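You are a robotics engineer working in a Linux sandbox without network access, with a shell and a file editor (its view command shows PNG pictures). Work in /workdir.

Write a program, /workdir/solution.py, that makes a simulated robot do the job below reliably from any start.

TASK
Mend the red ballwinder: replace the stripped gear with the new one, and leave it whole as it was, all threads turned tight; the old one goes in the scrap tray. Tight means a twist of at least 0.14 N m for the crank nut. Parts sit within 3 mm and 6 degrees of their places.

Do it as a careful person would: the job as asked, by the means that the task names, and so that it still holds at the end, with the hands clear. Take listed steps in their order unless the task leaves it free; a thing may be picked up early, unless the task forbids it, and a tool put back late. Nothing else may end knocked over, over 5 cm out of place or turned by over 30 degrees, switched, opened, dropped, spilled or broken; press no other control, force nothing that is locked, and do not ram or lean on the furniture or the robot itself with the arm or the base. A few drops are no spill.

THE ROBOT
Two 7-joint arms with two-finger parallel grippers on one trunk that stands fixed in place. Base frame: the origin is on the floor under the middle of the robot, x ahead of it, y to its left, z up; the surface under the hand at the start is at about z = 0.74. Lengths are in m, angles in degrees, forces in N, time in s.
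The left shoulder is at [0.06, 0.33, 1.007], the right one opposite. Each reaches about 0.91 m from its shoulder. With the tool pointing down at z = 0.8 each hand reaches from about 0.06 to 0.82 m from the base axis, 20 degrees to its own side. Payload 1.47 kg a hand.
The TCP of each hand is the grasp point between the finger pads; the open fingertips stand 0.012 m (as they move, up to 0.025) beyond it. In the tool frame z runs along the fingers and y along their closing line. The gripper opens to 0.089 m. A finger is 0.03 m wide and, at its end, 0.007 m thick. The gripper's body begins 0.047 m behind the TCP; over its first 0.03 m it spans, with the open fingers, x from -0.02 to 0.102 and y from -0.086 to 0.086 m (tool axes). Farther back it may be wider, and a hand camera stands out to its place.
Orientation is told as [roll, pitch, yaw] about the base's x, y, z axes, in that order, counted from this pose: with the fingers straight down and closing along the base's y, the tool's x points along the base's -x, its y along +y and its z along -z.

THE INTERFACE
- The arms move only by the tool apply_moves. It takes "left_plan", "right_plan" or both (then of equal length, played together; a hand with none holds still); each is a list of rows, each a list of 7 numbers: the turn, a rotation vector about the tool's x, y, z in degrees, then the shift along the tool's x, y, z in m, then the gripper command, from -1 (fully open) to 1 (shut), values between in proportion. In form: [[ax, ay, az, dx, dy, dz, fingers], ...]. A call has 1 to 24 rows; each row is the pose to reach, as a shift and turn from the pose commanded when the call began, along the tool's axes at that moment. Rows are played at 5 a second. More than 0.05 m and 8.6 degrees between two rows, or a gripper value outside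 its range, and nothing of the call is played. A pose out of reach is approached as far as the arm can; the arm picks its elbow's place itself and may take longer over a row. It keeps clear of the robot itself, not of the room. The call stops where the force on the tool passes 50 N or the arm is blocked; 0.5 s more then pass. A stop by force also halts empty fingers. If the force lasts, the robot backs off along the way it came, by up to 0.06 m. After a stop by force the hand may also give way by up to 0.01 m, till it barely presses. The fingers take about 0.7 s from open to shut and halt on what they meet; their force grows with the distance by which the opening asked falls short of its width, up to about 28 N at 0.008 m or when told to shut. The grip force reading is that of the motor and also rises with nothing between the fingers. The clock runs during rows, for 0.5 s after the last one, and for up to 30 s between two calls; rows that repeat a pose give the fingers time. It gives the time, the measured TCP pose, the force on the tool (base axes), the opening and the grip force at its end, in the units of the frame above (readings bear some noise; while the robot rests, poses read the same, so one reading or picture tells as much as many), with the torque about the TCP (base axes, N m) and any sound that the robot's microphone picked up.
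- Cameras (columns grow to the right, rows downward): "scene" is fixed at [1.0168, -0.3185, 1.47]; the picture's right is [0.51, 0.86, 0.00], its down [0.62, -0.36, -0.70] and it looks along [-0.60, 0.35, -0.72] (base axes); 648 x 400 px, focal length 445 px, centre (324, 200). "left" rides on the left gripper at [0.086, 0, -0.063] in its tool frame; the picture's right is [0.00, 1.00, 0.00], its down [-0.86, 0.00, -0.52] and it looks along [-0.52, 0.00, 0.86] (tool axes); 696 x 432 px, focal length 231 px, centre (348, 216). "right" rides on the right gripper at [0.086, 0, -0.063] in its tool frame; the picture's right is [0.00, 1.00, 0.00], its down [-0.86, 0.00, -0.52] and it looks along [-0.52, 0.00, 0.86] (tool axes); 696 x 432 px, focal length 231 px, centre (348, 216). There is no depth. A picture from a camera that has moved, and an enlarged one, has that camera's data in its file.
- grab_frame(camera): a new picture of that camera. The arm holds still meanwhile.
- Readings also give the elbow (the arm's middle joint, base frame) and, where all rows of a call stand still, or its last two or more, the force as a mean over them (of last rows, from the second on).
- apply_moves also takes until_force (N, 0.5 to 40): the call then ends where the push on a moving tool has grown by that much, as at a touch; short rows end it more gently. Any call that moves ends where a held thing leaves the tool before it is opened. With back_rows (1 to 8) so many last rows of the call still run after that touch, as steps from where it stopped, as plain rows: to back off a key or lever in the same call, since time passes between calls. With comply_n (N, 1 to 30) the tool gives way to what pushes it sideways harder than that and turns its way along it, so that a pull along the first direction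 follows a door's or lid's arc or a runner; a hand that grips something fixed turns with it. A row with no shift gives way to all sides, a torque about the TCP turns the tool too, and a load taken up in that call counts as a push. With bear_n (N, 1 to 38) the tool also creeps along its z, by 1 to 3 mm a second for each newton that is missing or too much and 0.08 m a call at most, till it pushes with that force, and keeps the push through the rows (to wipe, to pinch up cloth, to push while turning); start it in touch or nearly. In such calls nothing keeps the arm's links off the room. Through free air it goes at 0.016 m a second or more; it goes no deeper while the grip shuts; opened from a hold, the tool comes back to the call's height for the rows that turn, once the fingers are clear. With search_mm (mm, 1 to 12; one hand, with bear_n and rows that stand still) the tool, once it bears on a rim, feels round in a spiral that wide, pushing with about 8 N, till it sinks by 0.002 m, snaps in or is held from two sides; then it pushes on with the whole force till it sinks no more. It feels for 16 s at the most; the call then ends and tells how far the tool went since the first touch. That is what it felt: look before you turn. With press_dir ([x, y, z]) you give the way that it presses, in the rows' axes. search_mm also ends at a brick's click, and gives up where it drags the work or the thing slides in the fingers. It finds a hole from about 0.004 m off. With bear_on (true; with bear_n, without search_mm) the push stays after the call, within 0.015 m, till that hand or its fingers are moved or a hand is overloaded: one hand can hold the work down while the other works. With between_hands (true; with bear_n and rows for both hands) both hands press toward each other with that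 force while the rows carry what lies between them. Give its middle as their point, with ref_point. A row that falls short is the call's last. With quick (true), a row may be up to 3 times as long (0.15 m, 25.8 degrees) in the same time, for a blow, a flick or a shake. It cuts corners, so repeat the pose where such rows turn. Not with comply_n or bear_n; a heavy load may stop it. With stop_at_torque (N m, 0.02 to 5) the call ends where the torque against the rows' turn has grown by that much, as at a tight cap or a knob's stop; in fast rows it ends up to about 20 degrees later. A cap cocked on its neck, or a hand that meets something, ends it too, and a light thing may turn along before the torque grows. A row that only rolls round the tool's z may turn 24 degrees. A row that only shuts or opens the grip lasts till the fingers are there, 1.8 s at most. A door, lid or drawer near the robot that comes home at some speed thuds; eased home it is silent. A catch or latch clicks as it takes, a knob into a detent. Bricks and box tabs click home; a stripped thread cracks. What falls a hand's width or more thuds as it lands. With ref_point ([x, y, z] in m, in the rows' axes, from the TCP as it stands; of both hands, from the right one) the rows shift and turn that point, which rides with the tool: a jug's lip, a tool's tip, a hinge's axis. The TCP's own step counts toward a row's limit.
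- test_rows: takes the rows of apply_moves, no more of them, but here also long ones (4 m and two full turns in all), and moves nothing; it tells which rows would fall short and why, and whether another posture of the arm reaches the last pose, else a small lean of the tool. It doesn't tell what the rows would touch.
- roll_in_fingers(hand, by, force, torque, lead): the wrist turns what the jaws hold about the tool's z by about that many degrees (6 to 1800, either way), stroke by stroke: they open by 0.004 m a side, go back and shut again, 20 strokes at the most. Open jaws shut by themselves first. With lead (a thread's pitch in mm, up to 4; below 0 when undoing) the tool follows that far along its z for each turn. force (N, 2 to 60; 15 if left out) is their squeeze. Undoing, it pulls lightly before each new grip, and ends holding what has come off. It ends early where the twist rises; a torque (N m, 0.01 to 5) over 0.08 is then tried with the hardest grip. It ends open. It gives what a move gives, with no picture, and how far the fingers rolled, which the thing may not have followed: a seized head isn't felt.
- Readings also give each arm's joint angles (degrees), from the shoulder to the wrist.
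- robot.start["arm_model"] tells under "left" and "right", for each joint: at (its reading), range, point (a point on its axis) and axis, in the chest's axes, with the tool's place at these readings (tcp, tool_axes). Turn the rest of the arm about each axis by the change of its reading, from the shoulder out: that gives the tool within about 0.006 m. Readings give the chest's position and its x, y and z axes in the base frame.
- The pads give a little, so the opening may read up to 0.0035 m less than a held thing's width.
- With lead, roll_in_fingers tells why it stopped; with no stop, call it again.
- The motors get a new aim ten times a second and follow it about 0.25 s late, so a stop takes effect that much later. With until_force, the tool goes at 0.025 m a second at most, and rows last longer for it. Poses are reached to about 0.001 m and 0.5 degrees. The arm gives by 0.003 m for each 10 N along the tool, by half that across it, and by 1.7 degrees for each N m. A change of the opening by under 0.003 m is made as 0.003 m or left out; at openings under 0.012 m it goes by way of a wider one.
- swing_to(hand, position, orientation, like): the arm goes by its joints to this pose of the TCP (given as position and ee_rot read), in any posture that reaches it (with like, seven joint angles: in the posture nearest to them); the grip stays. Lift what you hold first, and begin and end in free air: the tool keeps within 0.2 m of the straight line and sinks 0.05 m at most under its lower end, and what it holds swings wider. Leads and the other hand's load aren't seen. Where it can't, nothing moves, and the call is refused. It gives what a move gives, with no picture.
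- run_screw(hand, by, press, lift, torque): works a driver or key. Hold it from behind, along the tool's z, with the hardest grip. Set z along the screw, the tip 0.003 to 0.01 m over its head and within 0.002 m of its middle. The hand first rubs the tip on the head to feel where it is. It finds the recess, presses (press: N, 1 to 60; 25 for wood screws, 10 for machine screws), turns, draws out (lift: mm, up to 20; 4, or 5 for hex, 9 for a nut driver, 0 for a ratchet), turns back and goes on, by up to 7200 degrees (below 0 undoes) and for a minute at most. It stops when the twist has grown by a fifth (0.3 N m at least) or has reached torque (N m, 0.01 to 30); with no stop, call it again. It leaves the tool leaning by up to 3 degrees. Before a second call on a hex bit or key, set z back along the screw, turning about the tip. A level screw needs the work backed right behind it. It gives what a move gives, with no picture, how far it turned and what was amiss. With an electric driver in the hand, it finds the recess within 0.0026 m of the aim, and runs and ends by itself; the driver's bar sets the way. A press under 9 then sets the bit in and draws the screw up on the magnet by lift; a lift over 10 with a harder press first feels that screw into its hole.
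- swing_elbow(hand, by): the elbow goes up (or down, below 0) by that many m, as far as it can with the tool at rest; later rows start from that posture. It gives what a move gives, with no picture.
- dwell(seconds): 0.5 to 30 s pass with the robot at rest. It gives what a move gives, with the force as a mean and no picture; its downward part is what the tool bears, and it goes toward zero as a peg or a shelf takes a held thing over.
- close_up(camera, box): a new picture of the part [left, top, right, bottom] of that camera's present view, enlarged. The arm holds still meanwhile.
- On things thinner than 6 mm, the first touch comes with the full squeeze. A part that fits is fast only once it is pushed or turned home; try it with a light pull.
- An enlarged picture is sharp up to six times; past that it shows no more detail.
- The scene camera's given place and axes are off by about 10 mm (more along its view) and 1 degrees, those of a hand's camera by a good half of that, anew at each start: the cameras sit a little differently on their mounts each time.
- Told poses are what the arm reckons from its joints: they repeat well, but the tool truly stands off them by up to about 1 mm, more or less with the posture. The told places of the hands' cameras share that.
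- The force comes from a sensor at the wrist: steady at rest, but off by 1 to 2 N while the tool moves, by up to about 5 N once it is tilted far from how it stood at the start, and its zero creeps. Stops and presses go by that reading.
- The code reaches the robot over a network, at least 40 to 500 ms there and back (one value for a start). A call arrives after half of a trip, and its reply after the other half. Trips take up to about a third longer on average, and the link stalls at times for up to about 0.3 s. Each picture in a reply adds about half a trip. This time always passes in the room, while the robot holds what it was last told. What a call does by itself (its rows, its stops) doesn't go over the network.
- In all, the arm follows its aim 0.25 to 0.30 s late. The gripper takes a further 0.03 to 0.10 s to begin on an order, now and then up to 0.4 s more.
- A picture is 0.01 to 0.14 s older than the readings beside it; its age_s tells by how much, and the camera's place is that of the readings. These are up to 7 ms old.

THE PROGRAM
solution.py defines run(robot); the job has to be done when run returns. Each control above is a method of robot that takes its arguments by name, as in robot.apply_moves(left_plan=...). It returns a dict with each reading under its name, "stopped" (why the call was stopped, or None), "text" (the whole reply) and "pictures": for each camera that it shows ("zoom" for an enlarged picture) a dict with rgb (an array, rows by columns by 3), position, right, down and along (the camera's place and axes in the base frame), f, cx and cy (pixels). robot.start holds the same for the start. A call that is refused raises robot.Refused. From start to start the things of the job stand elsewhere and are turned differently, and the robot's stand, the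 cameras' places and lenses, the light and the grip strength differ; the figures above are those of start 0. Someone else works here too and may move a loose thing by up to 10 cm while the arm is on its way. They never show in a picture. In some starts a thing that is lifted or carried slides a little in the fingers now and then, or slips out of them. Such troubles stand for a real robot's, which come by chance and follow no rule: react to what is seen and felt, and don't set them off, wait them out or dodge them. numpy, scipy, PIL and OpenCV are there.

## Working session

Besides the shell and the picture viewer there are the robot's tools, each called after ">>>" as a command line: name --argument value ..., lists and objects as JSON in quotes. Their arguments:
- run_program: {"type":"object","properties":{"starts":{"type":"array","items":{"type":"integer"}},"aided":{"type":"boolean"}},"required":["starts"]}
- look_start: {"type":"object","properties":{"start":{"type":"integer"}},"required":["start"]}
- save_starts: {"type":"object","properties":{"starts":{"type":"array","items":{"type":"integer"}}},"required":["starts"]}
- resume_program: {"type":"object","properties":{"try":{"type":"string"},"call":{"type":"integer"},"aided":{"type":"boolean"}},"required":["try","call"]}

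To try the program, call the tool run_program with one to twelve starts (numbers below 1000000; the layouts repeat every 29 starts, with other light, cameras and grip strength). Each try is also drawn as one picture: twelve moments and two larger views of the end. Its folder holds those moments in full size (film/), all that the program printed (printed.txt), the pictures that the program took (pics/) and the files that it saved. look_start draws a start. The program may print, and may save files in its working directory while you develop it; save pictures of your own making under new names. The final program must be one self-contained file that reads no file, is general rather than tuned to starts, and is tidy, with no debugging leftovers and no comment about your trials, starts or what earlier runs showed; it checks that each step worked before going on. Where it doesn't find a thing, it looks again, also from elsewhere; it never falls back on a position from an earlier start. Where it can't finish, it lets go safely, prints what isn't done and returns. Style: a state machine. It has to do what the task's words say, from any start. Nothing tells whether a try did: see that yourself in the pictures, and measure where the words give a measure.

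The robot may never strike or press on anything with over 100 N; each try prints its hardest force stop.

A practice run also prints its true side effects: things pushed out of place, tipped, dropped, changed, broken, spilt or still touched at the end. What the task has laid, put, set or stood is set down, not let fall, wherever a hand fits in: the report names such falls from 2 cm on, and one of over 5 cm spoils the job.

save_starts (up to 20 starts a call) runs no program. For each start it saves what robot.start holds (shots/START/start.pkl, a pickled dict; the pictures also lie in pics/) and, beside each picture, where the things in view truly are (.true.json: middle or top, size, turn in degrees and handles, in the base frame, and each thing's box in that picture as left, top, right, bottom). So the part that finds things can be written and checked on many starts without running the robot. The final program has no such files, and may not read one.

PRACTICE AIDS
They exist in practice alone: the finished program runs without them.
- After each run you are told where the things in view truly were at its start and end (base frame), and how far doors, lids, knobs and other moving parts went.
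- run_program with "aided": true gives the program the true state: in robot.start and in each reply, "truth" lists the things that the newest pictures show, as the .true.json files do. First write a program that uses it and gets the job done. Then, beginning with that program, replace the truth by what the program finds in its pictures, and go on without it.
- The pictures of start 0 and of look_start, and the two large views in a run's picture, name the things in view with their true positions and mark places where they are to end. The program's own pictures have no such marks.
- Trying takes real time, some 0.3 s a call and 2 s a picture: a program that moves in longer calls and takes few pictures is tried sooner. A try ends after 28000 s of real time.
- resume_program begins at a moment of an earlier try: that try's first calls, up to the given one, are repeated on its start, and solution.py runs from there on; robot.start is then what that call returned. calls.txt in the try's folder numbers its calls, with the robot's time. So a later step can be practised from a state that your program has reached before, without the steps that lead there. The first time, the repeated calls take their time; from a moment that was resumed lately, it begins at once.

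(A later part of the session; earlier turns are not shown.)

```bash
cd /workdir && cat src/e_job.py
```

```text
# ---------------------------------------------------------------- hands and eyes at the bench

SURVEY_PLACES = ((0.50, 0.17), (0.55, 0.40), (0.40, 0.05), (0.62, 0.20))
SURVEY_HEIGHT = 1.02
SWING_HEIGHT = 0.96
SIDE_ROOM = 0.012
HOVER = 0.05


class Worker:
    """Moves the hands about the bench and finds things on it. One hand works at a time."""

    def __init__(self, robot):
        link = Link(robot)
        self.arms = [Arm(link, "left"), Arm(link, "right")]
        self.bench = Bench()
        self.arms_out = list(self.arms)
        self.part = None    # the name of the part in hand, or next to be taken
        self.held = None    # its pose in the hand's frame while it is held
        self.width = 0.0    # how wide it is where the fingers take it

    # -- moving

    def nearest_arms(self, point):
        return sorted(self.arms, key=lambda arm: np.linalg.norm(point - arm.shoulder))

    def withdraw(self, keep=None):
        """Takes the hands up and out of the way."""
        for arm in [arm for arm in self.arms_out if arm is not keep]:
            if arm.pose.p[2] < SWING_HEIGHT - (0.04 if arm.fell_short else 0.01):
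                self.travel(arm, self.overhead(arm, arm.pose))
            place = arm.shoulder + [0.32, 0.03 * arm.sign, 0.07]
            arm.swing(place, arm.outward(place) + 50 * arm.sign)
            self.arms_out.remove(arm)

    @staticmethod
    def overhead(arm, hand):
        """A level pose high over this one, drawn in as far as the reach asks."""
        yaw = arm.outward(hand.p) + np.clip(arm.wrist_angle(hand), 20, 340)
        return arm.drawn_in(Pose([*hand.p[:2], max(SWING_HEIGHT, hand.p[2])], turn(z=yaw)), 0.025)

    def go(self, arm, goal):
        """Makes this the working hand and takes it to goal."""
        self.withdraw(keep=None if arm.is_cramped and not self.held else arm)
        self.arm = arm
        if arm not in self.arms_out:
            self.arms_out.append(arm)
            above = self.overhead(arm, goal)
            arm.swing(above.p, above.yaw)
        self.travel(arm, goal)

    def outline(self, opening, held=None):
        """Points all over the gripper and the part in it, in the hand's frame."""
        body = hand_shape(round(opening, 3), True).surface
        return np.vstack([body, held @ KINDS[self.part].shape.surface]) if held else body

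    def travel(self, arm, goal):
        """Goes over everything on the bench: high with an empty hand, low with a part."""
        ground = Relief(self.bench.things(), 0.01)
        body = self.outline(arm.opening, self.held)
        way = (goal.p - arm.aim.p) * [1, 1, 0]
        floors = (0.0,) if np.linalg.norm(way) < 0.05 else (0.025,) if self.held else (0.125, 0.085, 0.035)
        for floor in floors:
            routes = [self.route(arm, goal, aside * heading(bearing(way) + 90), body, ground, TABLE + floor)
                      for aside in (0, 0.06, -0.06, 0.12, -0.12, 0.18, -0.18)]
            routes = [route for route in routes if route]
            if routes:
                return arm.move(*min(routes, key=self.route_cost), step=0.016 if self.held else 0.035)
        raise Setback(f"no clear way for the {arm.side} hand")

    @staticmethod
    def route_cost(route):
        steps = np.diff([pose.p for pose in route], axis=0)
        return np.linalg.norm(steps * [1, 1, 2], axis=1).sum()

    def route(self, arm, goal, aside, body, ground, floor):
        """A way that bulges to one side, rises once and sinks once; None if it leaves the arm's reach."""
        start = arm.aim
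        line = [start, *arm.between(start, goal, 0.012 if aside.any() or self.held else 0.022, arm.roll_to(goal))]
        bulge = np.sin(np.linspace(0, np.pi, len(line)))
        line = [pose.shifted(aside * k) for pose, k in zip(line, bulge)]
        lowest = []
        for pose in line:
            points = pose @ body
            lowest.append(pose.p[2] + max(0.004 - ground.headroom(points), floor - points[:, 2].min()))
        lowest = np.maximum(lowest, min(start.p[2], goal.p[2]))
        padded = np.pad(lowest, 1, "edge")
        lowest = np.max([padded[:-2], lowest, padded[2:]], axis=0)
        heights = np.minimum(np.maximum.accumulate(lowest), np.maximum.accumulate(lowest[::-1])[::-1])
        path = [Pose([*pose.p[:2], z], pose.R) for pose, z in zip(line, heights)]
        if all(arm.spare_reach(pose) > 0 for pose in path[1:-1] + path[:1] * (len(path) > 2) + path[-1:]):
            return [path[0], *path, path[-1], goal] if len(path) > 2 else [*path, goal]
        return None

    # -- seeing

    def in_the_way(self, without):
        things = self.bench.things(without)
        return things + [(KINDS[self.part].shape, self.arm.pose @ self.held)] if self.held else things

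    def colour_share(self, view, name, pose):
        """How much of a thing in this pose shows the colour that it should."""
        kind, others = KINDS[name], [view.fingers, *self.in_the_way(self.bench.members(name))]
        if name == "winder":
            others += [(shape, pose @ place) for shape, place in self.bench.group(name)]
        core = pose @ kind.shape.core
        shown = ~hidden(core, view.camera.p, others) & view.inside(view.project(core))
        return (view.has_tint(view.colours(core), kind.tint) & shown).sum() / max(shown.sum(), len(core) / 3)

    def credit(self, view, name, pose):
        """How believable it is, 0 to 1, that a thing lies like this: by its place and its colour."""
        if name == "winder":
            possible = not self.arm.calibrated or abs(pose.p[2] - TABLE) < 0.004
        else:
            possible = self.bench.has_room(name, pose)
        return possible * min(1.0, 0.8 + self.colour_share(view, name, pose) / 2)

    def recognise(self, view, name, near, thorough=False):
        """Fits a thing in a close-up, round the pose `near`; gives (match, pose)."""
        kind, group = KINDS[name], self.bench.group(name)
        others = self.in_the_way(self.bench.members(name))

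        def best_of(guesses, slack):
            fits = [view.fit(group, guess, kind.spread, others, slack) for guess in guesses]
            return max(((m * self.credit(view, name, p) if m > 0.4 else 0, p) for m, p in fits), key=lambda f: f[0])

        wide = max(3.5, kind.radius / MM / 9)
        match, pose = best_of([near, best_of([near], wide)[1]], 2.5)
        floor = TABLE if self.arm.calibrated else near.p[2]
        for rests, fineness, keep in ((kind.rests, 32, 3), (kind.leanings, 18, 16))[:1 + thorough]:
            if match < SURE_MATCH and rests:
                guesses = [pose]
                for ledge in LEDGES if name in PARTS else LEDGES[:1]:
                    centre = view.behind(near @ kind.middle, floor + ledge + kind.middle[2]) - kind.middle[2] * UP
                    found = view.search(group, kind.tint, rests, centre, 0.025, kind.radius / fineness)
                    guesses += distinct(found, keep, 0.006, 12)
                match, pose = best_of([pose, best_of(guesses, wide)[1]], 2)
        if kind.lookalikes:
            match, pose = best_of([pose @ Pose(R=turn(z=yaw)) for yaw in (0, *kind.lookalikes)], 1.5)
        if name in PARTS and match > 0 and kind.elevation(pose) < 0.003:
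            pose = self.laid_on_table(view, name, pose)
        return match, pose

    def laid_on_table(self, view, name, pose):
        """The pose, shifted along the line of sight until the part lies on the table; flat if that fits as well."""
        def grounded(R):
            return Pose(view.behind(pose.p, pose.p[2] - KINDS[name].elevation(Pose(pose.p, R))), R)

        _, lean = yaw_and_lean(pose.R if pose.tilt < 90 else pose.R @ turn(x=180))
        if np.linalg.norm(lean) > 8:
            return grounded(pose.R)
        group, others = self.bench.group(name), self.in_the_way([name])
        match, flat = view.fit(group, grounded(turn(*-lean) @ pose.R), ON_TABLE, others, 1.5)
        return flat if match > view.fit(group, pose, ON_TABLE, others, 1.5)[0] - 0.08 else grounded(pose.R)

    def see(self, name):
        """Measures a thing from where the hand is; gives the name of what isn't where it was, if any."""
        name = "winder" if name in self.bench.stack else name
        kind, pose = KINDS[name], self.bench.pose[name]
        view = self.arm.view(pose @ kind.middle, kind.radius + 0.008)
        match, pose = self.recognise(view, name, pose)
        if match < GOOD_MATCH:
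            return name
        self.bench.note(name, pose)
        return self.bench.stack[-1] if name == "winder" and not self.see_stack(view) else None

    def see_stack(self, view):
        """Measures the winder's fixed parts, then each loose one that shows."""
        bench = self.bench
        _, pose = view.fit([(KINDS["winder"].shape, Pose())], bench.pose["winder"],
                           (0.1, 0.1, 0.03, 0.01, 0.01, 0.1), self.in_the_way(["winder"]), 0.5)
        bench.pose["winder"] = pose
        for name in bench.stack[::-1][:2]:
            last, seat = bench.pose[name], bench.seat(name)
            guesses = [last, seat, last.shifted(0.002 * UP), last.shifted(-0.002 * UP)]
            if name == "crank":
                guesses += [seat @ Pose(R=turn(z=yaw)) @ Pose((0, 0.001, 0.0012), turn(x=6)) for yaw in (-4, 0, 4)]
            spread = KINDS[name].spread if name == bench.stack[-1] or name == "crank" else (0.1,) * 5 + (1,)
            match, pose = view.best_fit(bench.group(name), guesses, spread, self.in_the_way([name]), 1.5)
            if match > GOOD_MATCH - 0.1:
                bench.note(name, pose)
                bench.measured.add(name)
            elif name == bench.stack[-1] and not self.held:
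                return False
        return True

    def see_held(self):
        """Measures how the part lies in the fingers; False if it can't be made out."""
        arm, kind = self.arm, KINDS[self.part]
        self.check_grip()
        hand, group = arm.pose, self.bench.group(self.part)
        view = arm.view(hand @ self.held @ kind.middle, kind.radius + 0.004)
        pads = Pose((0.005 - fingertip(self.width)) * UP)

        def slid(xs, zs, pitches, yaws):
            return [hand @ pads @ Pose.step([x, 0, z, 0, pitch, 0]) @ pads.inverse @ self.held @ Pose(R=turn(z=yaw))
                    for x, z, pitch, yaw in itertools.product(xs, zs, pitches, yaws if kind.lookalikes else [0])]

        match, pose = view.best_fit(group, slid((0, -3, 3), (0, -3), (0, -7, 7), (0, -5, 5)), kind.spread)
        if match < SURE_MATCH:
            guesses = slid((0, -4, 4), (0, -3, -6, -9), (0, -8, 8, -16, 16, -25, 25), (0, -5, 5))
            match, pose = view.best_fit(group, [pose, *guesses], kind.spread)
        if kind.lookalikes:
            twins = [pose @ Pose(R=turn(z=yaw)) for yaw in (0, *kind.lookalikes)]
            match, pose = view.best_fit(group, twins, kind.spread, slack=1.5)
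        if match > GOOD_MATCH:
            self.held = hand.inverse @ pose
        return match > GOOD_MATCH

    def still_holds(self):
        return -0.004 < self.arm.opening - self.width < 0.003

    def check_grip(self):
        if not self.still_holds():
            raise Setback(f"the {self.part} slipped out of the fingers")

    def lookout(self, name, near):
        """A pose close to `near` from which the camera sees a thing past the part in hand."""
        arm, kind, bench = self.arm, KINDS[name], self.bench
        marks = bench.pose[name] @ kind.shape.points
        weights = np.exp(-np.linalg.norm(marks - near @ self.held.p, axis=1) / 0.025)
        ground, body = Relief(bench.things(), 0.005), self.outline(arm.opening, self.held)
        best, best_score = near, -np.inf
        for way, distance in itertools.product(range(0, 360, 45), (0.015, 0.03, 0.045, 0.06)):
            hand = near.shifted(distance * heading(near.yaw + way))
            if arm.spare_reach(hand) > 0.003 and ground.headroom(hand @ body) > 0.003:
                camera = arm.camera(hand)
                x, y, z = (camera.inverse @ marks).T
                seen = (np.abs([x, y]).T * arm.focal < z[:, None] * PICTURE * 0.45).all(1)
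                for shape, pose in [(hand_shape(round(arm.opening, 3), False), hand), *bench.things(),
                                    (KINDS[self.part].shape, hand @ self.held)]:
                    seen[seen] = ~shape.hides(pose.inverse @ marks[seen], pose.inverse @ camera.p)
                score = weights[seen].sum() / weights.sum() - 2 * distance
                if score > best_score:
                    best, best_score = hand, score
        return best

    def tray_or_board(self, view, near):
        match, board = self.recognise(view, "board", near)
        return "board" if match + 0.15 * shows_peg(view, board) > self.recognise(view, "tray", near)[0] else "tray"

    def likely_poses(self, name, around, half, view):
        """Where a wide picture suggests that a thing may be, the likeliest first."""
        bench, kind, group = self.bench, KINDS[name], self.bench.group(name)
        centre, cell = np.array([*around[:2], TABLE]), kind.radius / 22
        guesses = distinct(view.search(group, kind.tint, kind.rests, centre, half, cell), 8, 0.02)
        middle = bench.pose["winder"] @ [0.03, 0, 0]
        if name in PARTS and np.linalg.norm(middle - centre) < half:
            for ledge in LEDGES[1:]:
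                guesses += distinct(view.search(group, kind.tint, kind.rests, middle + ledge * UP, 0.1, cell), 3, 0.02)
            guesses += [bench.seat(name).shifted(height * UP) for height in (0, 0.007, 0.016)]
        fits = [view.fit(group, guess, kind.spread, slack=4) for guess in guesses]
        rated = [(match + 0.4 * self.colour_share(view, name, pose) + 0.2 * (self.credit(view, name, pose) > 0), pose)
                 for match, pose in fits]
        return distinct([pose for rating, pose in sorted(rated, key=lambda r: -r[0]) if rating > 0.6], 4, 0.02)

    def spot(self, name, around, half, view, thorough=False):
        """Searches a wide picture for a thing, and checks the likeliest places in close-ups."""
        kind, close_ups, best = KINDS[name], {}, (GOOD_MATCH + 0.05 * (name in PARTS), None)
        places = self.likely_poses(name, around, half, view)
        for leaning, place in itertools.product((False, True)[:1 + thorough], places):
            if place not in close_ups:
                close_ups[place] = self.arm.view(place @ kind.middle, kind.radius + 0.02)
            close_up = close_ups[place]
            match, pose = self.recognise(close_up, name, place, leaning)
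            if (match > best[0] and self.colour_share(close_up, name, pose) > 0.2
                    and (name not in ("tray", "board") or self.tray_or_board(close_up, pose) == name)):
                best = match, pose
            if best[1] and (best[0] > SURE_MATCH or name not in PARTS):
                break
        if best[1]:
            self.bench.note(name, best[1])
        return best[1] is not None

    def find(self, name, near=None, arms=None):
        """Looks for a thing round `near`, then over the whole table from several places."""
        arms = [self.arm] if self.held else arms or self.arms
        lookouts = []
        if near is not None:
            near = np.array([*near[:2], TABLE])
            arm = min(arms, key=lambda a: np.linalg.norm(near - a.shoulder) - 0.2 * (a in self.arms_out))
            angles = sorted((60, 180, 300), key=lambda angle: abs(angle - arm.wrist_angle(arm.pose)))
            hands = [arm.aim] * bool(self.held) + [arm.viewpoint(near, 0.22, angle) for angle in angles]
            lookouts += [(arm, hand, near, 0.22) for hand in hands]
        for place, arm in itertools.product(SURVEY_PLACES, arms):
            hand = self.survey_pose(arm, place)
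            lookouts.append((arm, hand, hand.p + [0.1, 0, 0], 0.3))
        for arm, hand, around, half in lookouts:
            self.go(arm, hand)
            if not self.held and arm.opening < 0.08:
                arm.set_opening(FULL_OPENING)
            if self.spot(name, around, half, arm.view(), thorough=name in PARTS):
                return True
        return False

    @staticmethod
    def survey_pose(arm, place):
        place = np.array([place[0], place[1] * arm.sign, SURVEY_HEIGHT])
        return Pose(place, turn(z=arm.outward(place) + 180 - 160 * arm.sign))

    def calibrate_camera(self, arm):
        """Finds how the camera truly sits on its hand, from four views of the winder."""
        bench, group, sightings = self.bench, self.bench.group("winder"), []
        middle = bench.pose["winder"] @ KINDS["winder"].middle
        aside = heading(arm.outward(middle) + 90)
        for angle, shift, distance in ((40, 0.04, 0.15), (130, -0.03, 0.125), (220, 0.03, 0.14), (310, -0.04, 0.125)):
            self.go(arm, arm.viewpoint(middle + shift * aside, distance, angle * arm.sign))
            view = arm.view(middle, 0.075)
            match, pose = self.recognise(view, "winder", bench.pose["winder"])
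            if match > GOOD_MATCH:
                sightings.append((view, *view.edges(group, view.fit(group, pose, LOOSE, slack=1)[1])[:2]))
        if len(sightings) < 3:
            raise Setback("the winder isn't where it was")
        mount, winder, error = solve_mount(sightings, bench.pose["winder"])
        if error > 0.8 * MM:
            raise Setback("the views of the winder don't agree")
        arm.mount, arm.calibrated = mount, True
        bench.note("winder", winder)
```

```bash
cd /workdir && sed -n 1,280p src/f_run.py
```

```text
# ---------------------------------------------------------------- the job

PITCH = 1.25
TIGHT = 0.22
FIRST_STROKE = 192
ON_THE_AXIS = 1.2 * MM
DRAG = 0.04
MOST_SETBACKS = 20
MOST_STEPS = 250


class State(enum.Enum):
    START = enum.auto()
    SURVEY = enum.auto()
    SEARCH = enum.auto()
    CHOOSE = enum.auto()
    UNSCREW = enum.auto()
    PICK = enum.auto()
    DRAG_OUT = enum.auto()
    PUT_DOWN = enum.auto()
    FIT = enum.auto()
    START_THREAD = enum.auto()
    TIGHTEN = enum.auto()
    INSPECT = enum.auto()
    RECOVER = enum.auto()
    GIVE_UP = enum.auto()
    DONE = enum.auto()


class Job(Worker):
    """The state machine: each state is the method of its name and returns the next state."""

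    def __init__(self, robot):
        super().__init__(robot)
        self.setbacks = 0
        self.target = None      # the hand pose that the present step aims for
        self.shunned = []       # those at which a step went wrong
        self.lost = {"new gear": None, "tray": None}    # things to look for, and where they were last

    def work(self):
        state = State.START
        for step in itertools.count():
            if state is State.DONE:
                return
            if step == MOST_STEPS:
                state = State.GIVE_UP
            try:
                state = getattr(self, state.name.lower())()
            except Setback as setback:
                print(f"{state.name}: {setback}")
                state = State.DONE if state is State.GIVE_UP else State.RECOVER

    # -- planning

    def destination(self):
        """Where the part goes next: the tray, the spindle or the table."""
        bench = self.bench
        below = [name for name in bench.stack if name != self.part]
        if self.part == "old gear":
            return "tray"
        if below + [self.part] == FINISHED_STACK[:len(below) + 1] and all(map(bench.is_seated, below)):
            return "winder"
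        return "table"

    def spots(self, destination):
        bench = self.bench
        if destination == "tray":
            return [bench.pose["tray"] @ [x, y, TRAY_FLOOR] for x in (0, -0.01, 0.01) for y in (0, -0.01, 0.01)]
        near = bench.pose["winder"].p * [1, 0.5, 1] - [0.13, 0, 0]
        spots = [spot for spot in bench.free_spots(self.part, near)
                 if all(arm.spare_reach(Pose(spot + 0.08 * UP)) > 0.02 for arm in self.arms)]
        return spots[:20] + spots[20:100:4]

    def setting(self, held):
        """The hand's lean that comes closest to turning the part upright, and the tilt that it leaves."""
        up = held.R @ KINDS[self.part].stable[0][2]
        pitch = np.clip(bearing([up[2], -up[0]]), -28, 55)
        roll = np.clip(np.degrees(np.arcsin(np.clip(up[1], -1, 1))), -20, 20)
        R = turn(x=roll) @ turn(y=pitch) if abs(up[1]) < 0.85 else turn()
        return R, np.degrees(np.arccos(np.clip(R[2] @ up, -1, 1)))

    def placements(self, destination, held, width, yaw):
        """Hand poses that put the part, held like this, where it goes; each with a cost."""
        kind = KINDS[self.part]
        if destination == "winder":
            crooked = held.tilt > 3 or np.hypot(*held.p[:2]) > ON_THE_AXIS if self.part == "nut" else held.tilt > 25
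            if crooked or width != kind.width:
                return []
            return [(self.bench.seat(self.part) @ Pose(R=turn(z=a)) @ held.inverse, 0) for a in kind.seat_yaws]
        R, tilt = self.setting(held)
        if destination == "tray" and tilt > 15:
            return []
        lowest = min((self.outline(opening, held) @ R[2]).min() for opening in (width, width + SIDE_ROOM))
        hand = Pose(-R @ (held @ kind.middle) * [1, 1, 0] - lowest * UP, R)
        return [(Pose(spot, turn(z=yaw + extra)) @ hand, rank / 10)
                for rank, spot in enumerate(self.spots(destination)) for extra in range(0, 360, 20)]

    def awkwardness(self, arm, hand, start):
        """The cost of a hand pose: its strain, the roll from `start`, and earlier setbacks there."""
        roll = abs(arm.wrist_angle(hand) - arm.wrist_angle(start)) if start else 200
        failures = sum(hand.is_near(bad, 0.012, 20) for bad in self.shunned)
        return arm.strain(hand) + roll / 200 + 3 * failures ** 3

    def best_placement(self, arm, start, held, width, destination, ground):
        body = self.outline(width + SIDE_ROOM)
        stroke = FIRST_STROKE + 40 if (self.part, destination) == ("nut", "winder") else 0
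        options = [(cost + self.awkwardness(arm, hand, start) + max(0, stroke - arm.wrist_angle(hand)) / 20, hand)
                   for hand, cost in self.placements(destination, held, width, start.yaw)]
        for cost, hand in sorted(options, key=lambda option: option[0]):
            if cost < np.inf and ground.headroom(hand @ body) > -0.5 * MM:
                return cost, hand
        return np.inf, None

    def plan_placement(self, destination):
        arm, ground = self.arm, Relief(self.bench.things(), 0.002)
        self.target = self.best_placement(arm, arm.pose, self.held, self.width, destination, ground)[1]
        return self.target

    def open_grips(self, grips, ground, favourite):
        """Those of the grips that a hand can get to, the cheapest first: (cost, arm, hand, held, width)."""
        kind, options = KINDS[self.part], []
        for (held, width, poorness), arm in itertools.product(grips, self.arms):
            hand = self.bench.pose[self.part] @ held.inverse
            cost = poorness + self.awkwardness(arm, hand, arm.pose if arm in self.arms_out else None)
            lined_up = bool(favourite) and arm is self.arm and hand.is_near(favourite, 0.01, 14)
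            options.append((cost - 1.5 * lined_up, arm, hand, held, width))
        for cost, arm, hand, held, width in sorted(options, key=lambda option: option[0]):
            body = self.outline(width + SIDE_ROOM)
            if (cost < np.inf and kind.fits_between_fingers(held, width)
                    and (hand @ self.outline(width))[:, 2].min() > TABLE
                    and all(ground.headroom(hand @ (body + back * UP)) > 0 for back in (0, 0.015, 0.03, HOVER))):
                yield cost, arm, hand, held, width

    def plan_grip(self, favourite=None):
        """Picks the arm and the grip that serve to take the part and to put it where it goes, or else to right it."""
        kind, ground = KINDS[self.part], Relief(self.bench.things(without=[self.part]), 0.002)
        destination, best = self.destination(), (np.inf,)
        for cost, arm, hand, held, width in self.open_grips(kind.grips(), ground, favourite):
            if cost < best[0]:
                rest = 0 if destination == "table" else self.best_placement(arm, hand, held, width, destination, ground)[0]
                best = min(best, (cost + min(rest, 20), arm, hand, held, width), key=lambda option: option[0])
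        if best[0] > 2.5 and self.shunned or best[0] == np.inf:
            grips = [(held, width, poorness + max(0, self.setting(held)[1] - 15) / 4)
                     for held, width, poorness in kind.rough_grips(self.bench.pose[self.part])]
            cost, *rough = next(self.open_grips(grips, ground, favourite), (np.inf,))
            best = min(best, (cost + 2 + 20 * (destination != "table"), *rough), key=lambda option: option[0])
        if best[0] == np.inf:
            raise NoGrip(f"no way to grip the {self.part}")
        _, arm, self.target, held, self.width = best
        return arm, self.target, held

    def plan_drag(self):
        """Picks the arm, its pose on the part and the pull that leaves the part with the most room."""
        kind, pose, others = KINDS[self.part], self.bench.pose[self.part], self.bench.things(without=[self.part])
        ground, crowd, top = Relief(others, 0.002), Relief(others, 0.025), Relief([(kind.shape, pose)], 0)
        points, body, options = pose @ kind.shape.surface, self.outline(0), []
        tips = body[body[:, 2] < MM - fingertip(0)]
        pulls = [DRAG * heading(way) for way in ANY_YAW]
        pulls = [pull for pull in pulls if all(self.bench.has_room(self.part, pose.shifted(k * pull)) for k in (0.5, 1))]
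        for arm, angle, pull, ahead in itertools.product(self.arms, range(30, 331, 30), pulls, (0, 0.1, 0.2, 0.3, 0.4)):
            with contextlib.suppress(Setback):
                hand = arm.viewpoint(pose @ kind.middle + ahead * pull, fingertip(0), angle)
                rise = -top.headroom(hand @ tips)
                hand = hand.shifted(rise * UP)
                if (rise > -0.005 and top.headroom(hand @ body) > -MM
                        and all(ground.headroom(hand @ body + k * pull) > 0 for k in (0, 0.5, 1))):
                    cost = self.awkwardness(arm, hand, None) + arm.strain(hand.shifted(pull)) + 20 * ahead ** 2
                    options.append((cost + 10 * (crowd.under(points + pull) > TABLE + MM).mean(), arm, hand, pull))
        cost, *drag = min(options, key=lambda option: option[0], default=(np.inf,))
        if cost == np.inf or kind.elevation(pose) > 0.005:
            raise Setback(f"no way to get at the {self.part}")
        return drag

    # -- shared steps

    def look_at(self, name):
        """Measures a thing from where the hand is, and reports it lost if it isn't there."""
        missing = self.see(name)
        if missing:
            self.lost[missing] = self.bench.pose[missing].p
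            self.bench.forget(missing)
            raise Setback(f"the {missing} isn't where it was")

    def look_closely(self, name):
        middle = self.bench.pose[name] @ KINDS[name].middle
        arm = self.arm if self.arm.spare_reach(Pose(middle + 0.1 * UP)) > 0 else self.nearest_arms(middle)[0]
        self.go(arm, arm.viewpoint(middle, 0.13, np.clip(arm.wrist_angle(arm.pose), 40, 320)))
        self.look_at(name)

    def straddle(self):
        """Brings open fingers down on both sides of the part; gives the planned grip."""
        arm, hand, held = self.plan_grip()
        for _ in range(4):
            planned = hand
            if arm.opening > self.width + SIDE_ROOM + 0.004:
                arm.set_opening(self.width + SIDE_ROOM)
            self.go(arm, arm.drawn_in(planned @ Pose(HOVER * UP), 0.004))
            arm.set_opening(self.width + SIDE_ROOM)
            self.look_at(self.part)
            arm, hand, held = self.plan_grip(planned)
            if arm is self.arm and hand.is_near(planned, 0.012, 20) and abs(arm.opening - self.width - SIDE_ROOM) < 0.004:
                break
        else:
            raise Setback(f"the {self.part} is somewhere else at each look")
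        arm.move(hand @ Pose(0.03 * UP))
        if arm.feel(hand, 5, 0.003) and arm.pose.gap(hand)[0] > 0.002:
            raise Setback(f"the fingers met something on the way to the {self.part}")
        arm.settle(hand)
        return held

    def take(self, held):
        """Books the part as being in the hand, and draws it straight up until it is clear of everything."""
        arm, bench = self.arm, self.bench
        on_spindle, self.held = self.part in bench.stack, held
        bench.forget(self.part)
        if on_spindle:
            self.see_held()
        self.lift_clear()

    def lift_clear(self):
        arm, winder = self.arm, self.bench.pose["winder"]
        goals = [arm.pose @ self.held]
        on_spindle = np.linalg.norm((goals[0].p - winder.p)[:2]) < 0.008 and goals[0].tilt < 25
        if self.part == "crank" and on_spindle:
            goals.append(Pose([*winder.p[:2], goals[0].p[2] + 0.004], turn(z=goals[0].yaw)))
        headroom = Relief(self.bench.things(), 0.01).headroom(goals[-1] @ KINDS[self.part].shape.surface)
        goals.append(goals[-1].shifted(max(0.008 - headroom, 0 if on_spindle else 0.022) * UP))
        for goal in goals[1:]:
            touched = arm.feel(goal @ self.held.inverse, 10, 0.004)
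            self.check_grip()
            if touched:
                raise Setback(f"the {self.part} is caught on something")

    def release(self):
        """Opens the fingers, backs off and books the part as lying where they left it."""
        pose = self.arm.pose @ self.held
        self.arm.set_opening(self.width + SIDE_ROOM)
        self.held = None
        self.bench.note(self.part, pose)
        self.back_off()
        self.shunned.clear()

    def let_go(self):
        """Sets down whatever the fingers have, right where it is, and takes the hand up."""
        arm = self.arm
        pinching = arm.fingers == 1 and arm.opening > 0.003
        if self.held and pinching:
            arm.feel(Pose([*arm.aim.p[:2], TABLE + 0.015], arm.aim.R), 3, 0.003)
        if self.held:
            self.lost[self.part], self.held = arm.pose @ self.held @ KINDS[self.part].middle, None
        if pinching:
            arm.set_opening(arm.opening + SIDE_ROOM)
        if arm.pose.p[2] < TABLE + 0.15:
            clear = arm.aim @ Pose(0.02 * UP)
            arm.move(clear, arm.drawn_in(Pose([*clear.p[:2], TABLE + 0.17], clear.R), 0.004), step=0.012)

    def back_off(self):
        arm = self.arm
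        arm.move(arm.aim @ Pose(0.025 * UP), arm.drawn_in(arm.aim @ Pose(HOVER * UP), 0.004), step=0.0125)

    def lower(self, hand, near, beyond=0.003):
        """Lowers the held part, slowly for the last stretch; gives how far above `hand` it stopped."""
        arm = self.arm
        if not arm.feel(hand.shifted(near * UP), 4, 0.003):
            arm.feel(hand.shifted(-beyond * UP), 3, 0.001)
        self.check_grip()
        return arm.pose.p[2] - hand.p[2]

    def work_down(self, height):
        """Feels the held part past the spindle's edges until it is below this height."""
        def is_down():
            self.check_grip()
            return (self.arm.pose @ self.held).p[2] < height

        for remedy in [self.arm.feel_round] * 3 + [self.see_held]:
            if not is_down():
                remedy()
        if not is_down():
```

```bash
cd /workdir && sed -n 281,540p src/f_run.py
```

```text
            raise Setback(f"the {self.part} doesn't go down on the spindle")

    def centre_on_nut(self):
        """Levels the open hand round the nut, on the spindle's axis."""
        self.look_at("winder")
        kind, winder = KINDS["nut"], self.bench.pose["winder"]
        height = self.bench.pose["nut"].p[2] + kind.tips[2] + fingertip(kind.width)
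        hand = Pose([*winder.p[:2], height], turn(z=self.arm.pose.yaw))
        if np.linalg.norm((self.arm.pose.p - hand.p)[:2]) > 0.005:
            raise Setback("the winder has moved under the hand")
        self.arm.settle(hand)

    def roll_nut(self, by, torque):
        """Turns the nut with the wrist and books how far it should have gone; gives the reason for a stop."""
        before = self.arm.pose.p[2]
        stopped = self.arm.roll(by=by, force=22, lead=float(np.copysign(PITCH, by)), torque=torque)
        self.bench.pose["nut"] = self.bench.pose["nut"].shifted((self.arm.pose.p[2] - before) * UP)
        return stopped

    def nut_is_fast(self):
        """Tries the nut with a light pull."""
        arm, before = self.arm, self.arm.pose
        arm.feel(before.shifted(0.006 * UP), 6, 0.0007)
        if arm.pose.p[2] > before.p[2] + 0.002:
            return False
        arm.move(before)
        return True

    def nut_height(self):
        return self.bench.off_seat("nut").p[2]

    # -- states

    def start(self):
        self.withdraw()
        return State.SURVEY

    def survey(self):
        """Calibrates each camera on the winder and looks over its side of the table."""
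        bench = self.bench
        for arm in [arm for arm in self.arms if not arm.calibrated]:
            if not self.find("winder", bench.pose["winder"].p if bench.pose["winder"].p.any() else None, [arm]):
                raise Setback(f"the {arm.side} camera can't find the winder")
            self.calibrate_camera(arm)
            self.go(arm, self.survey_pose(arm, SURVEY_PLACES[0]))
            view = arm.view()
            bench.note_bare_table(view)
            for name in ("new gear", "board", "tray"):
                if name not in bench.pose and self.spot(name, arm.pose.p + [0.15, 0.12 * arm.sign, 0], 0.25, view):
                    self.lost.pop(name, None)
        return State.SEARCH

    def search(self):
        """Finds the things whose place isn't known."""
        for name, near in list(self.lost.items()):
            if not (self.find(name, near) or self.find(name, near)):
                print(f"Can't find the {name}.")
                return State.GIVE_UP
            del self.lost[name]
        return State.CHOOSE

    def choose(self):
        """Decides on the next step from what is in the hand and on the spindle."""
        bench, stack = self.bench, self.bench.stack
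        if self.held:
            return State.FIT if self.destination() == "winder" else State.PUT_DOWN
        astray = [name for name in PARTS if bench.is_astray(name)]
        if astray:
            self.part = astray[0]
            return State.PICK
        if stack != FINISHED_STACK[:len(stack)] or not all(map(bench.is_seated, stack)):
            self.part, bench.nut_is_tight = stack[-1], False
            return State.UNSCREW if self.part == "nut" else State.PICK
        if not bench.is_scrapped():
            self.part = "old gear"
            return State.PICK
        if stack != FINISHED_STACK:
            self.part = FINISHED_STACK[len(stack)]
            return State.PICK
        if not bench.nut_is_tight:
            self.part = "nut"
            self.straddle()
            return State.TIGHTEN
        return State.INSPECT

    def unscrew(self):
        """Loosens the nut, runs it up its thread and lifts it off."""
        held = self.straddle()
        for most in (40, 800, 800, 800, 600, 400, 400, 400):
            self.centre_on_nut()
            left = (THREAD_LENGTH - self.nut_height()) / MM / PITCH * 360
            if left < 150:
                self.arm.set_opening(0)
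                if not self.nut_is_fast():
                    break
            if "come off" in self.roll_nut(-float(np.clip(left + 300, 40, most)), 0.5):
                break
        else:
            raise Setback("the nut doesn't come off")
        self.take(held)
        return State.CHOOSE

    def pick(self):
        """Takes the part off the spindle or from where it lies."""
        try:
            held = self.straddle()
        except NoGrip:
            return State.DRAG_OUT
        self.arm.set_opening(0)
        if not self.still_holds():
            raise Setback(f"the fingers didn't close on the {self.part}")
        self.take(held)
        self.see_held()
        return State.CHOOSE

    def drag_out(self):
        """Draws a part that lies too close to something into the open, under the shut fingertips."""
        self.look_closely(self.part)
        with contextlib.suppress(NoGrip):
            self.plan_grip()
            return State.CHOOSE
        arm, self.target, pull = self.plan_drag()
        arm.set_opening(0)
        self.go(arm, arm.drawn_in(self.target.shifted(0.03 * UP), 0.004))
        if not arm.feel(self.target.shifted(-0.015 * UP), 3, 0.002):
            raise Setback(f"the fingertips missed the {self.part}")
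        arm.play(arm.between(arm.aim, arm.aim.shifted(pull), 0.003), bear_n=3)
        arm.aim = arm.pose
        self.back_off()
        self.bench.note(self.part, self.bench.pose[self.part].shifted(pull))
        self.look_closely(self.part)
        return State.CHOOSE

    def put_down(self, destination=None):
        """Sets the held part down in the tray or on a free spot of the table, as upright as the hand can."""
        destination = destination or self.destination()
        hand = self.plan_placement(destination)
        if hand and destination == "tray":
            self.go(self.arm, self.lookout("tray", hand.shifted(0.035 * UP)))
            self.look_at("tray")
        for _ in range(2):
            hand = self.plan_placement(destination) or self.plan_placement("table")
            if not hand:
                raise Setback(f"no room to put down the {self.part}")
            self.go(self.arm, hand.shifted(0.02 * UP))
            before = self.held
            if not self.see_held() or self.held.is_near(before, 0.002, 3):
                break
        if self.lower(hand, 0.006, 0.008) > 0.006:
            self.bench.note_clutter(hand @ self.held @ KINDS[self.part].shape.surface)
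        self.release()
        self.look_at(self.part)
        return State.CHOOSE

    def fit(self):
        """Lowers the held part onto the spindle."""
        arm, kind = self.arm, KINDS[self.part]
        clear = (SPINDLE_TOP + 0.012 - kind.seat) * UP
        hand = self.plan_placement("winder") if len(self.shunned) < 2 else None
        if hand:
            self.go(arm, self.lookout("winder", hand.shifted(clear)))
            self.look_at("winder")
            if self.destination() != "winder":
                return State.CHOOSE
            planned, hand = hand, self.plan_placement("winder")
            if hand and planned.gap(hand)[0] > 0.02:
                return State.FIT
        if hand:
            self.go(arm, hand.shifted(clear))
            hand = self.plan_placement("winder") if self.see_held() else None
        if not hand:
            return self.put_down("table")
        self.go(arm, hand.shifted(clear))
        hand = hand.shifted(arm.home_in(hand.shifted((kind.entry + 0.002 - kind.seat) * UP), self.held.p))
        if self.part == "nut":
            hand = hand.shifted(THREAD_LENGTH * UP)
        self.lower(hand, 0.003)
        self.work_down((hand @ self.held).p[2] + (0.0012 if self.part == "nut" else 0.002))
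        if self.part == "nut":
            return State.START_THREAD
        self.release()
        self.look_at("winder")
        return State.CHOOSE

    def start_thread(self):
        """Turns the nut onto its thread without letting go, and tries it with a light pull."""
        arm, hand = self.arm, self.arm.pose
        axis = Pose(hand @ self.held.p)
        stroke = np.arange(TURN_STEP, np.clip(arm.wrist_angle(hand) - 25, 40, FIRST_STROKE) + 1, TURN_STEP)
        arm.play([axis @ Pose(-a / 360 * PITCH * MM * UP, turn(z=-a)) @ axis.inverse @ hand for a in stroke], bear_n=3)
        arm.aim = arm.pose
        if not self.nut_is_fast():
            raise Setback("the nut hasn't caught its thread")
        self.bench.note("nut", arm.pose @ self.held)
        self.held = None
        arm.set_opening(self.width + SIDE_ROOM)
        return State.TIGHTEN

    def tighten(self):
        """Runs the nut down its thread until the twist rises with the nut on its seat."""
        for _ in range(8):
            self.centre_on_nut()
            by = np.clip(self.nut_height() / MM / PITCH * 360 + 100, 140, 860)
            if "twist" in self.roll_nut(float(by), TIGHT):
                self.look_at("winder")
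                self.bench.nut_is_tight = self.nut_height() < 0.0012
                break
        self.back_off()
        return State.CHOOSE if self.bench.nut_is_tight else State.UNSCREW

    def inspect(self):
        """Looks at the finished winder and at the tray, then takes the hands away."""
        self.look_closely("winder")
        self.look_closely("tray")
        self.look_at("old gear")
        if self.left_to_do():
            return State.CHOOSE
        self.withdraw()
        print("Done: the new gear is in, the nut is tight and the old gear is in the tray.")
        return State.DONE

    def recover(self):
        """Gets the hand clear and takes stock after a setback."""
        self.setbacks += 1
        if self.setbacks > MOST_SETBACKS:
            return State.GIVE_UP
        slipped = self.held and not self.still_holds()
        if self.target and not slipped and not self.lost:
            self.shunned.append(self.target)
        self.target = None
        if self.held and not slipped:
            self.lift_clear()
        else:
            self.let_go()
        return State.SURVEY

    def give_up(self):
        """Tells what is left undone, frees the hand and takes it away."""
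        print("Not done:", "; ".join(self.left_to_do()) or "the last check")
        if self.held:
            with contextlib.suppress(Setback):
                self.put_down("table")
        self.let_go()
        self.withdraw()
        return State.DONE

    def left_to_do(self):
        bench = self.bench
        missing = [f"the {name} isn't fitted" for name in FINISHED_STACK
                   if name not in bench.stack or not bench.is_seated(name)]
        return missing + ["the nut isn't tight"] * (not bench.nut_is_tight) + [
            "the old gear isn't in the tray"] * (not bench.is_scrapped())


def run(robot):
    Job(robot).work()
```

```bash
cd /workdir && awk 'length > 120 {print FILENAME": "FNR": "length}' src/*.py; python -m pyflakes solution.py 2>&1 | head; cat build.sh; cat dev/trace.py; cat dev/t32.py; cat dev/ed.py; cat dev/sb.sh
```

```text
src/b_vis.py: 155: 123
src/b_vis.py: 220: 121
src/d_bench.py: 102: 123
src/d_bench.py: 104: 121
src/f_run.py: 142: 123
src/f_run.py: 161: 121
src/f_run.py: 203: 122
python3.13: No module named pyflakes
#!/bin/bash
# build.sh [dev file ...]: joins the sources into solution.py
cd /workdir; cat src/*.py "$@" > solution.py; python3 -m py_compile solution.py && wc -l solution.py


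# ================= development trace (not part of the final program)
import pickle, time, traceback, builtins
_log = open('my_log.txt', 'w'); _n = [0]; _job = [None]
def _fmt(p):
    if p is None: return 'None'
    y, l = yaw_and_lean(p.R)
    return '[%.1f %.1f %.1f] yaw %.1f lean (%.1f %.1f)' % (*(p.p * 1000), y, l[0], l[1])
def L(*a):
    t = _job[0].arms[0].link.readings['time_s'] if _job[0] else 0
    _log.write('%7.1f ' % t + ' '.join(_fmt(x) if isinstance(x, Pose) else ('%.3f' % x if isinstance(x, (float, np.floating)) else str(x)) for x in a) + '\n'); _log.flush()
def _wrap(cls, name, before=None, after=None):
    f = cls.__dict__[name]
    def g(self, *a, **k):
        if before: before(self, *a, **k)
        r = f(self, *a, **k)
        if after: after(self, r, *a, **k)
        return r
    setattr(cls, name, g)
def _save(self, v, *a):
    _n[0] += 1; v.tag = '%03d' % _n[0]; j = _job[0]
    P = dict(v.picture); rgb = P.pop('rgb'); cv2.imwrite('my_%s.jpg' % v.tag, rgb[:, :, ::-1], [cv2.IMWRITE_JPEG_QUALITY, 97])
    T = lambda p: None if p is None else (p.p, p.R)
    pickle.dump(dict(P=P, mount=T(self.mount), hand=T(self.pose), opening=self.opening, side=self.side, part=j.part, held=T(j.held), calibrated=self.calibrated, tint=self.table_tint, width=j.width, tight=j.bench.nut_is_tight,
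                     poses={k: T(p) for k, p in j.bench.pose.items()}, stack=list(j.bench.stack), truth=_truth[0]), open('my_%s.pkl' % v.tag, 'wb'))
    L('   pic', v.tag, self.side, self.pose)
    for t in _truth[0] or []:
        if 'centre' in t and t.get('yaw') is not None and TRUTH_LOG: L('        true', t['name'], t['centre'], t.get('yaw'), t.get('tilt'))
TRUTH_LOG = False
_truth = [None]
_wrap(View, '__init__', after=lambda s, r, picture, *a: setattr(s, 'picture', picture))
_wrap(Arm, 'view', after=_save)
def _call(self, r, control, **k):
    if 'truth' in r: _truth[0] = r['truth']
    if control in ('grab_frame', 'close_up'): return
    side = k.get('hand') or ('left' if 'left_plan' in k else 'right'); arm = _job[0].arms[side == 'right']
    extra = [x for x in r['text'].split('\n') if not x.startswith(('left', 'right', 'chest', 'time_s', 'truth'))]
    L('      ', control[:5], side[0], len(k.get(side + '_plan', [])), {a: b for a, b in k.items() if 'plan' not in a and a not in ('hand', 'like', 'position', 'orientation')} or '', arm.pose, 'w %.1f' % (arm.opening * 1000),
      'F', arm.reading('wrist_force'), 'Tz', arm.reading('wrist_torque')[2], 'q', [int(q) for q in arm.reading('joint angles')], ' | '.join(extra)[:170])
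_wrap(Link, 'call', after=_call)
_wrap(Worker, 'recognise', after=lambda s, r, v, name, *a: L('   recognise', getattr(v, 'tag', ''), name, a[1:], float(r[0]), r[1]))
_wrap(Worker, 'see_held', after=lambda s, r: L('   held', r, s.part, s.held))
def _stack(s, r, v):
    L('   stack', r, s.bench.pose['winder'])
    for n in s.bench.stack[::-1][:2]: L('        ', n, s.bench.off_seat(n), s.bench.is_seated(n))
_wrap(Worker, 'see_stack', after=_stack)
_wrap(Worker, 'calibrate_camera', after=lambda s, r, arm: L('   mount', arm.side, (arm.mount.p * 1000).round(2), turn_vector(arm.mount.R).round(2), s.bench.pose['winder']))
_sm = solve_mount
def solve_mount(*a):
    r = _sm(*a); L('   mount error mm', r[2] * 1000); return r
_bf = View.best_fit
def _best(self, group, guesses, *a, **k):
    r = _bf(self, group, guesses, *a, **k)
    nm = [n for n, kd in KINDS.items() if kd.shape is group[0][0]][-1]
    L('     fit', getattr(self, 'tag', ''), nm, len(guesses), r[0]); return r
View.best_fit = _best
_wrap(Job, 'plan_grip', after=lambda s, r, *a: L('   grip', r[0].side, r[1], 'held', r[2], 'w', s.width, '->', s.destination(), 'left %.0f' % s.setting(r[2])[1]))
for _s in State:
    if _s.name.lower() in Job.__dict__:
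        _wrap(Job, _s.name.lower(), before=lambda s, *a, _s=_s: L('==', _s.name, s.part, s.bench.stack, 'real %.0f cpu %.0f' % (time.time() - _t0, time.process_time() - _c0)))
def print(*a):
    L('!!', *a); builtins.print('%.0f' % _job[0].arms[0].link.readings['time_s'], *a)
_t0, _c0 = time.time(), time.process_time()
def run(robot):
    _job[0] = Job(robot)
    try:
        _job[0].work()
    except Exception:
        L(traceback.format_exc()); builtins.print(traceback.format_exc()[-900:])
    L('end real %.0f cpu %.0f' % (time.time() - _t0, time.process_time() - _c0))
# the first calibrated wide picture that shows the new gear: how does the wide search rank it?
exec(open('/workdir/dev/tv.py').read())
import re
runs=sorted(glob.glob('/workdir/runs/0*/my_log.txt')); runs=[f for f in runs if f.split('/')[3][:3] in('017','020','021','023')]
for f in runs[int(sys.argv[1])::int(sys.argv[2])]:
    run=f.split('/')[3]; t=open(f).read()
    R=re.findall(r'recognise (\d+) new gear \S+ ([\d.]+) \[([^\]]*)\] yaw (\S+) lean \(([^)]*)\)',t)
    ok=[r for r in R if float(r[1])>.6]
    if not ok: continue
    r=ok[0]; true=Pose(np.array(r[2].split(),float)*MM,turn(*map(float,r[4].split()))@turn(z=float(r[3])))
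    for n in range(5,40):
        d=pickle.load(open('/workdir/runs/%s/my_%03d.pkl'%(run,n),'rb'))
        if d['P']['f']<260 and d['calibrated'] and (d['side']=='left')==(true.p[1]>0): break
    w,v,d,b=worker(run,n); sg=np.sign(true.p[1]); around=w.arm.pose.p+[.15,.12*sg,0]; G=b.group('new gear')
    dist=lambda q:int(1000*np.linalg.norm(v.behind(q@GEAR.middle,.76)-v.behind(true@GEAR.middle,.76)))
    L=w.likely_poses('new gear',around,.25,v)
    print(run[:3]+run[9:],'t%.0f'%true.tilt,'true %.2f/%.1f'%(v.fit(G,true,LOOSE)[0],w.colour_share(v,'new gear',true)),' '.join('%d:%.2f/%.1f'%(dist(q),v.fit(G,q,LOOSE)[0],w.colour_share(v,'new gear',q)) for q in L),flush=True)
def sub(f,a,b):
    f='/workdir/src/'+{'a':'a_geo','b':'b_vis','c':'c_arm','d':'d_bench','e':'e_job','f':'f_run'}.get(f,f)+'.py'
    s=open(f).read(); assert s.count(a)==1,(f,s.count(a),a); open(f,'w').write(s.replace(a,b))
def between(f,a,b,new):
    """replaces from the start of a up to (not including) b"""
    f='/workdir/src/'+{'a':'a_geo','b':'b_vis','c':'c_arm','d':'d_bench','e':'e_job','f':'f_run'}.get(f,f)+'.py'
    s=open(f).read(); assert s.count(a)==1,(f,s.count(a),a); i=s.index(a); j=s.index(b,i+1) if b else len(s); open(f,'w').write(s[:i]+new+s[j:])
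#!/bin/bash
# the setbacks of a try
for d in /workdir/runs/$1_*; do echo -n "${d##*start}: "; grep '!!' $d/my_log.txt | grep -v 'Done:' | sed 's/ *\([0-9]*\)\.. !! /\1 /; s/INJECTED //; s/ \[.*//; s/the [a-z]* hand was stopped: //; s/stopped in row[^:]*: //; s/; the commanded.*//; s/the //g; s/held thing left tool/left/; s/isn.t where it was/gone/' | uniq -f1 -c | sed 's/^ *1 //; s/^ *\([0-9]*\) \([0-9]* \)/\1x \2/' | tr '\n' ';' | cut -c1-${2:-420}; echo; done | grep -v '^$'
```

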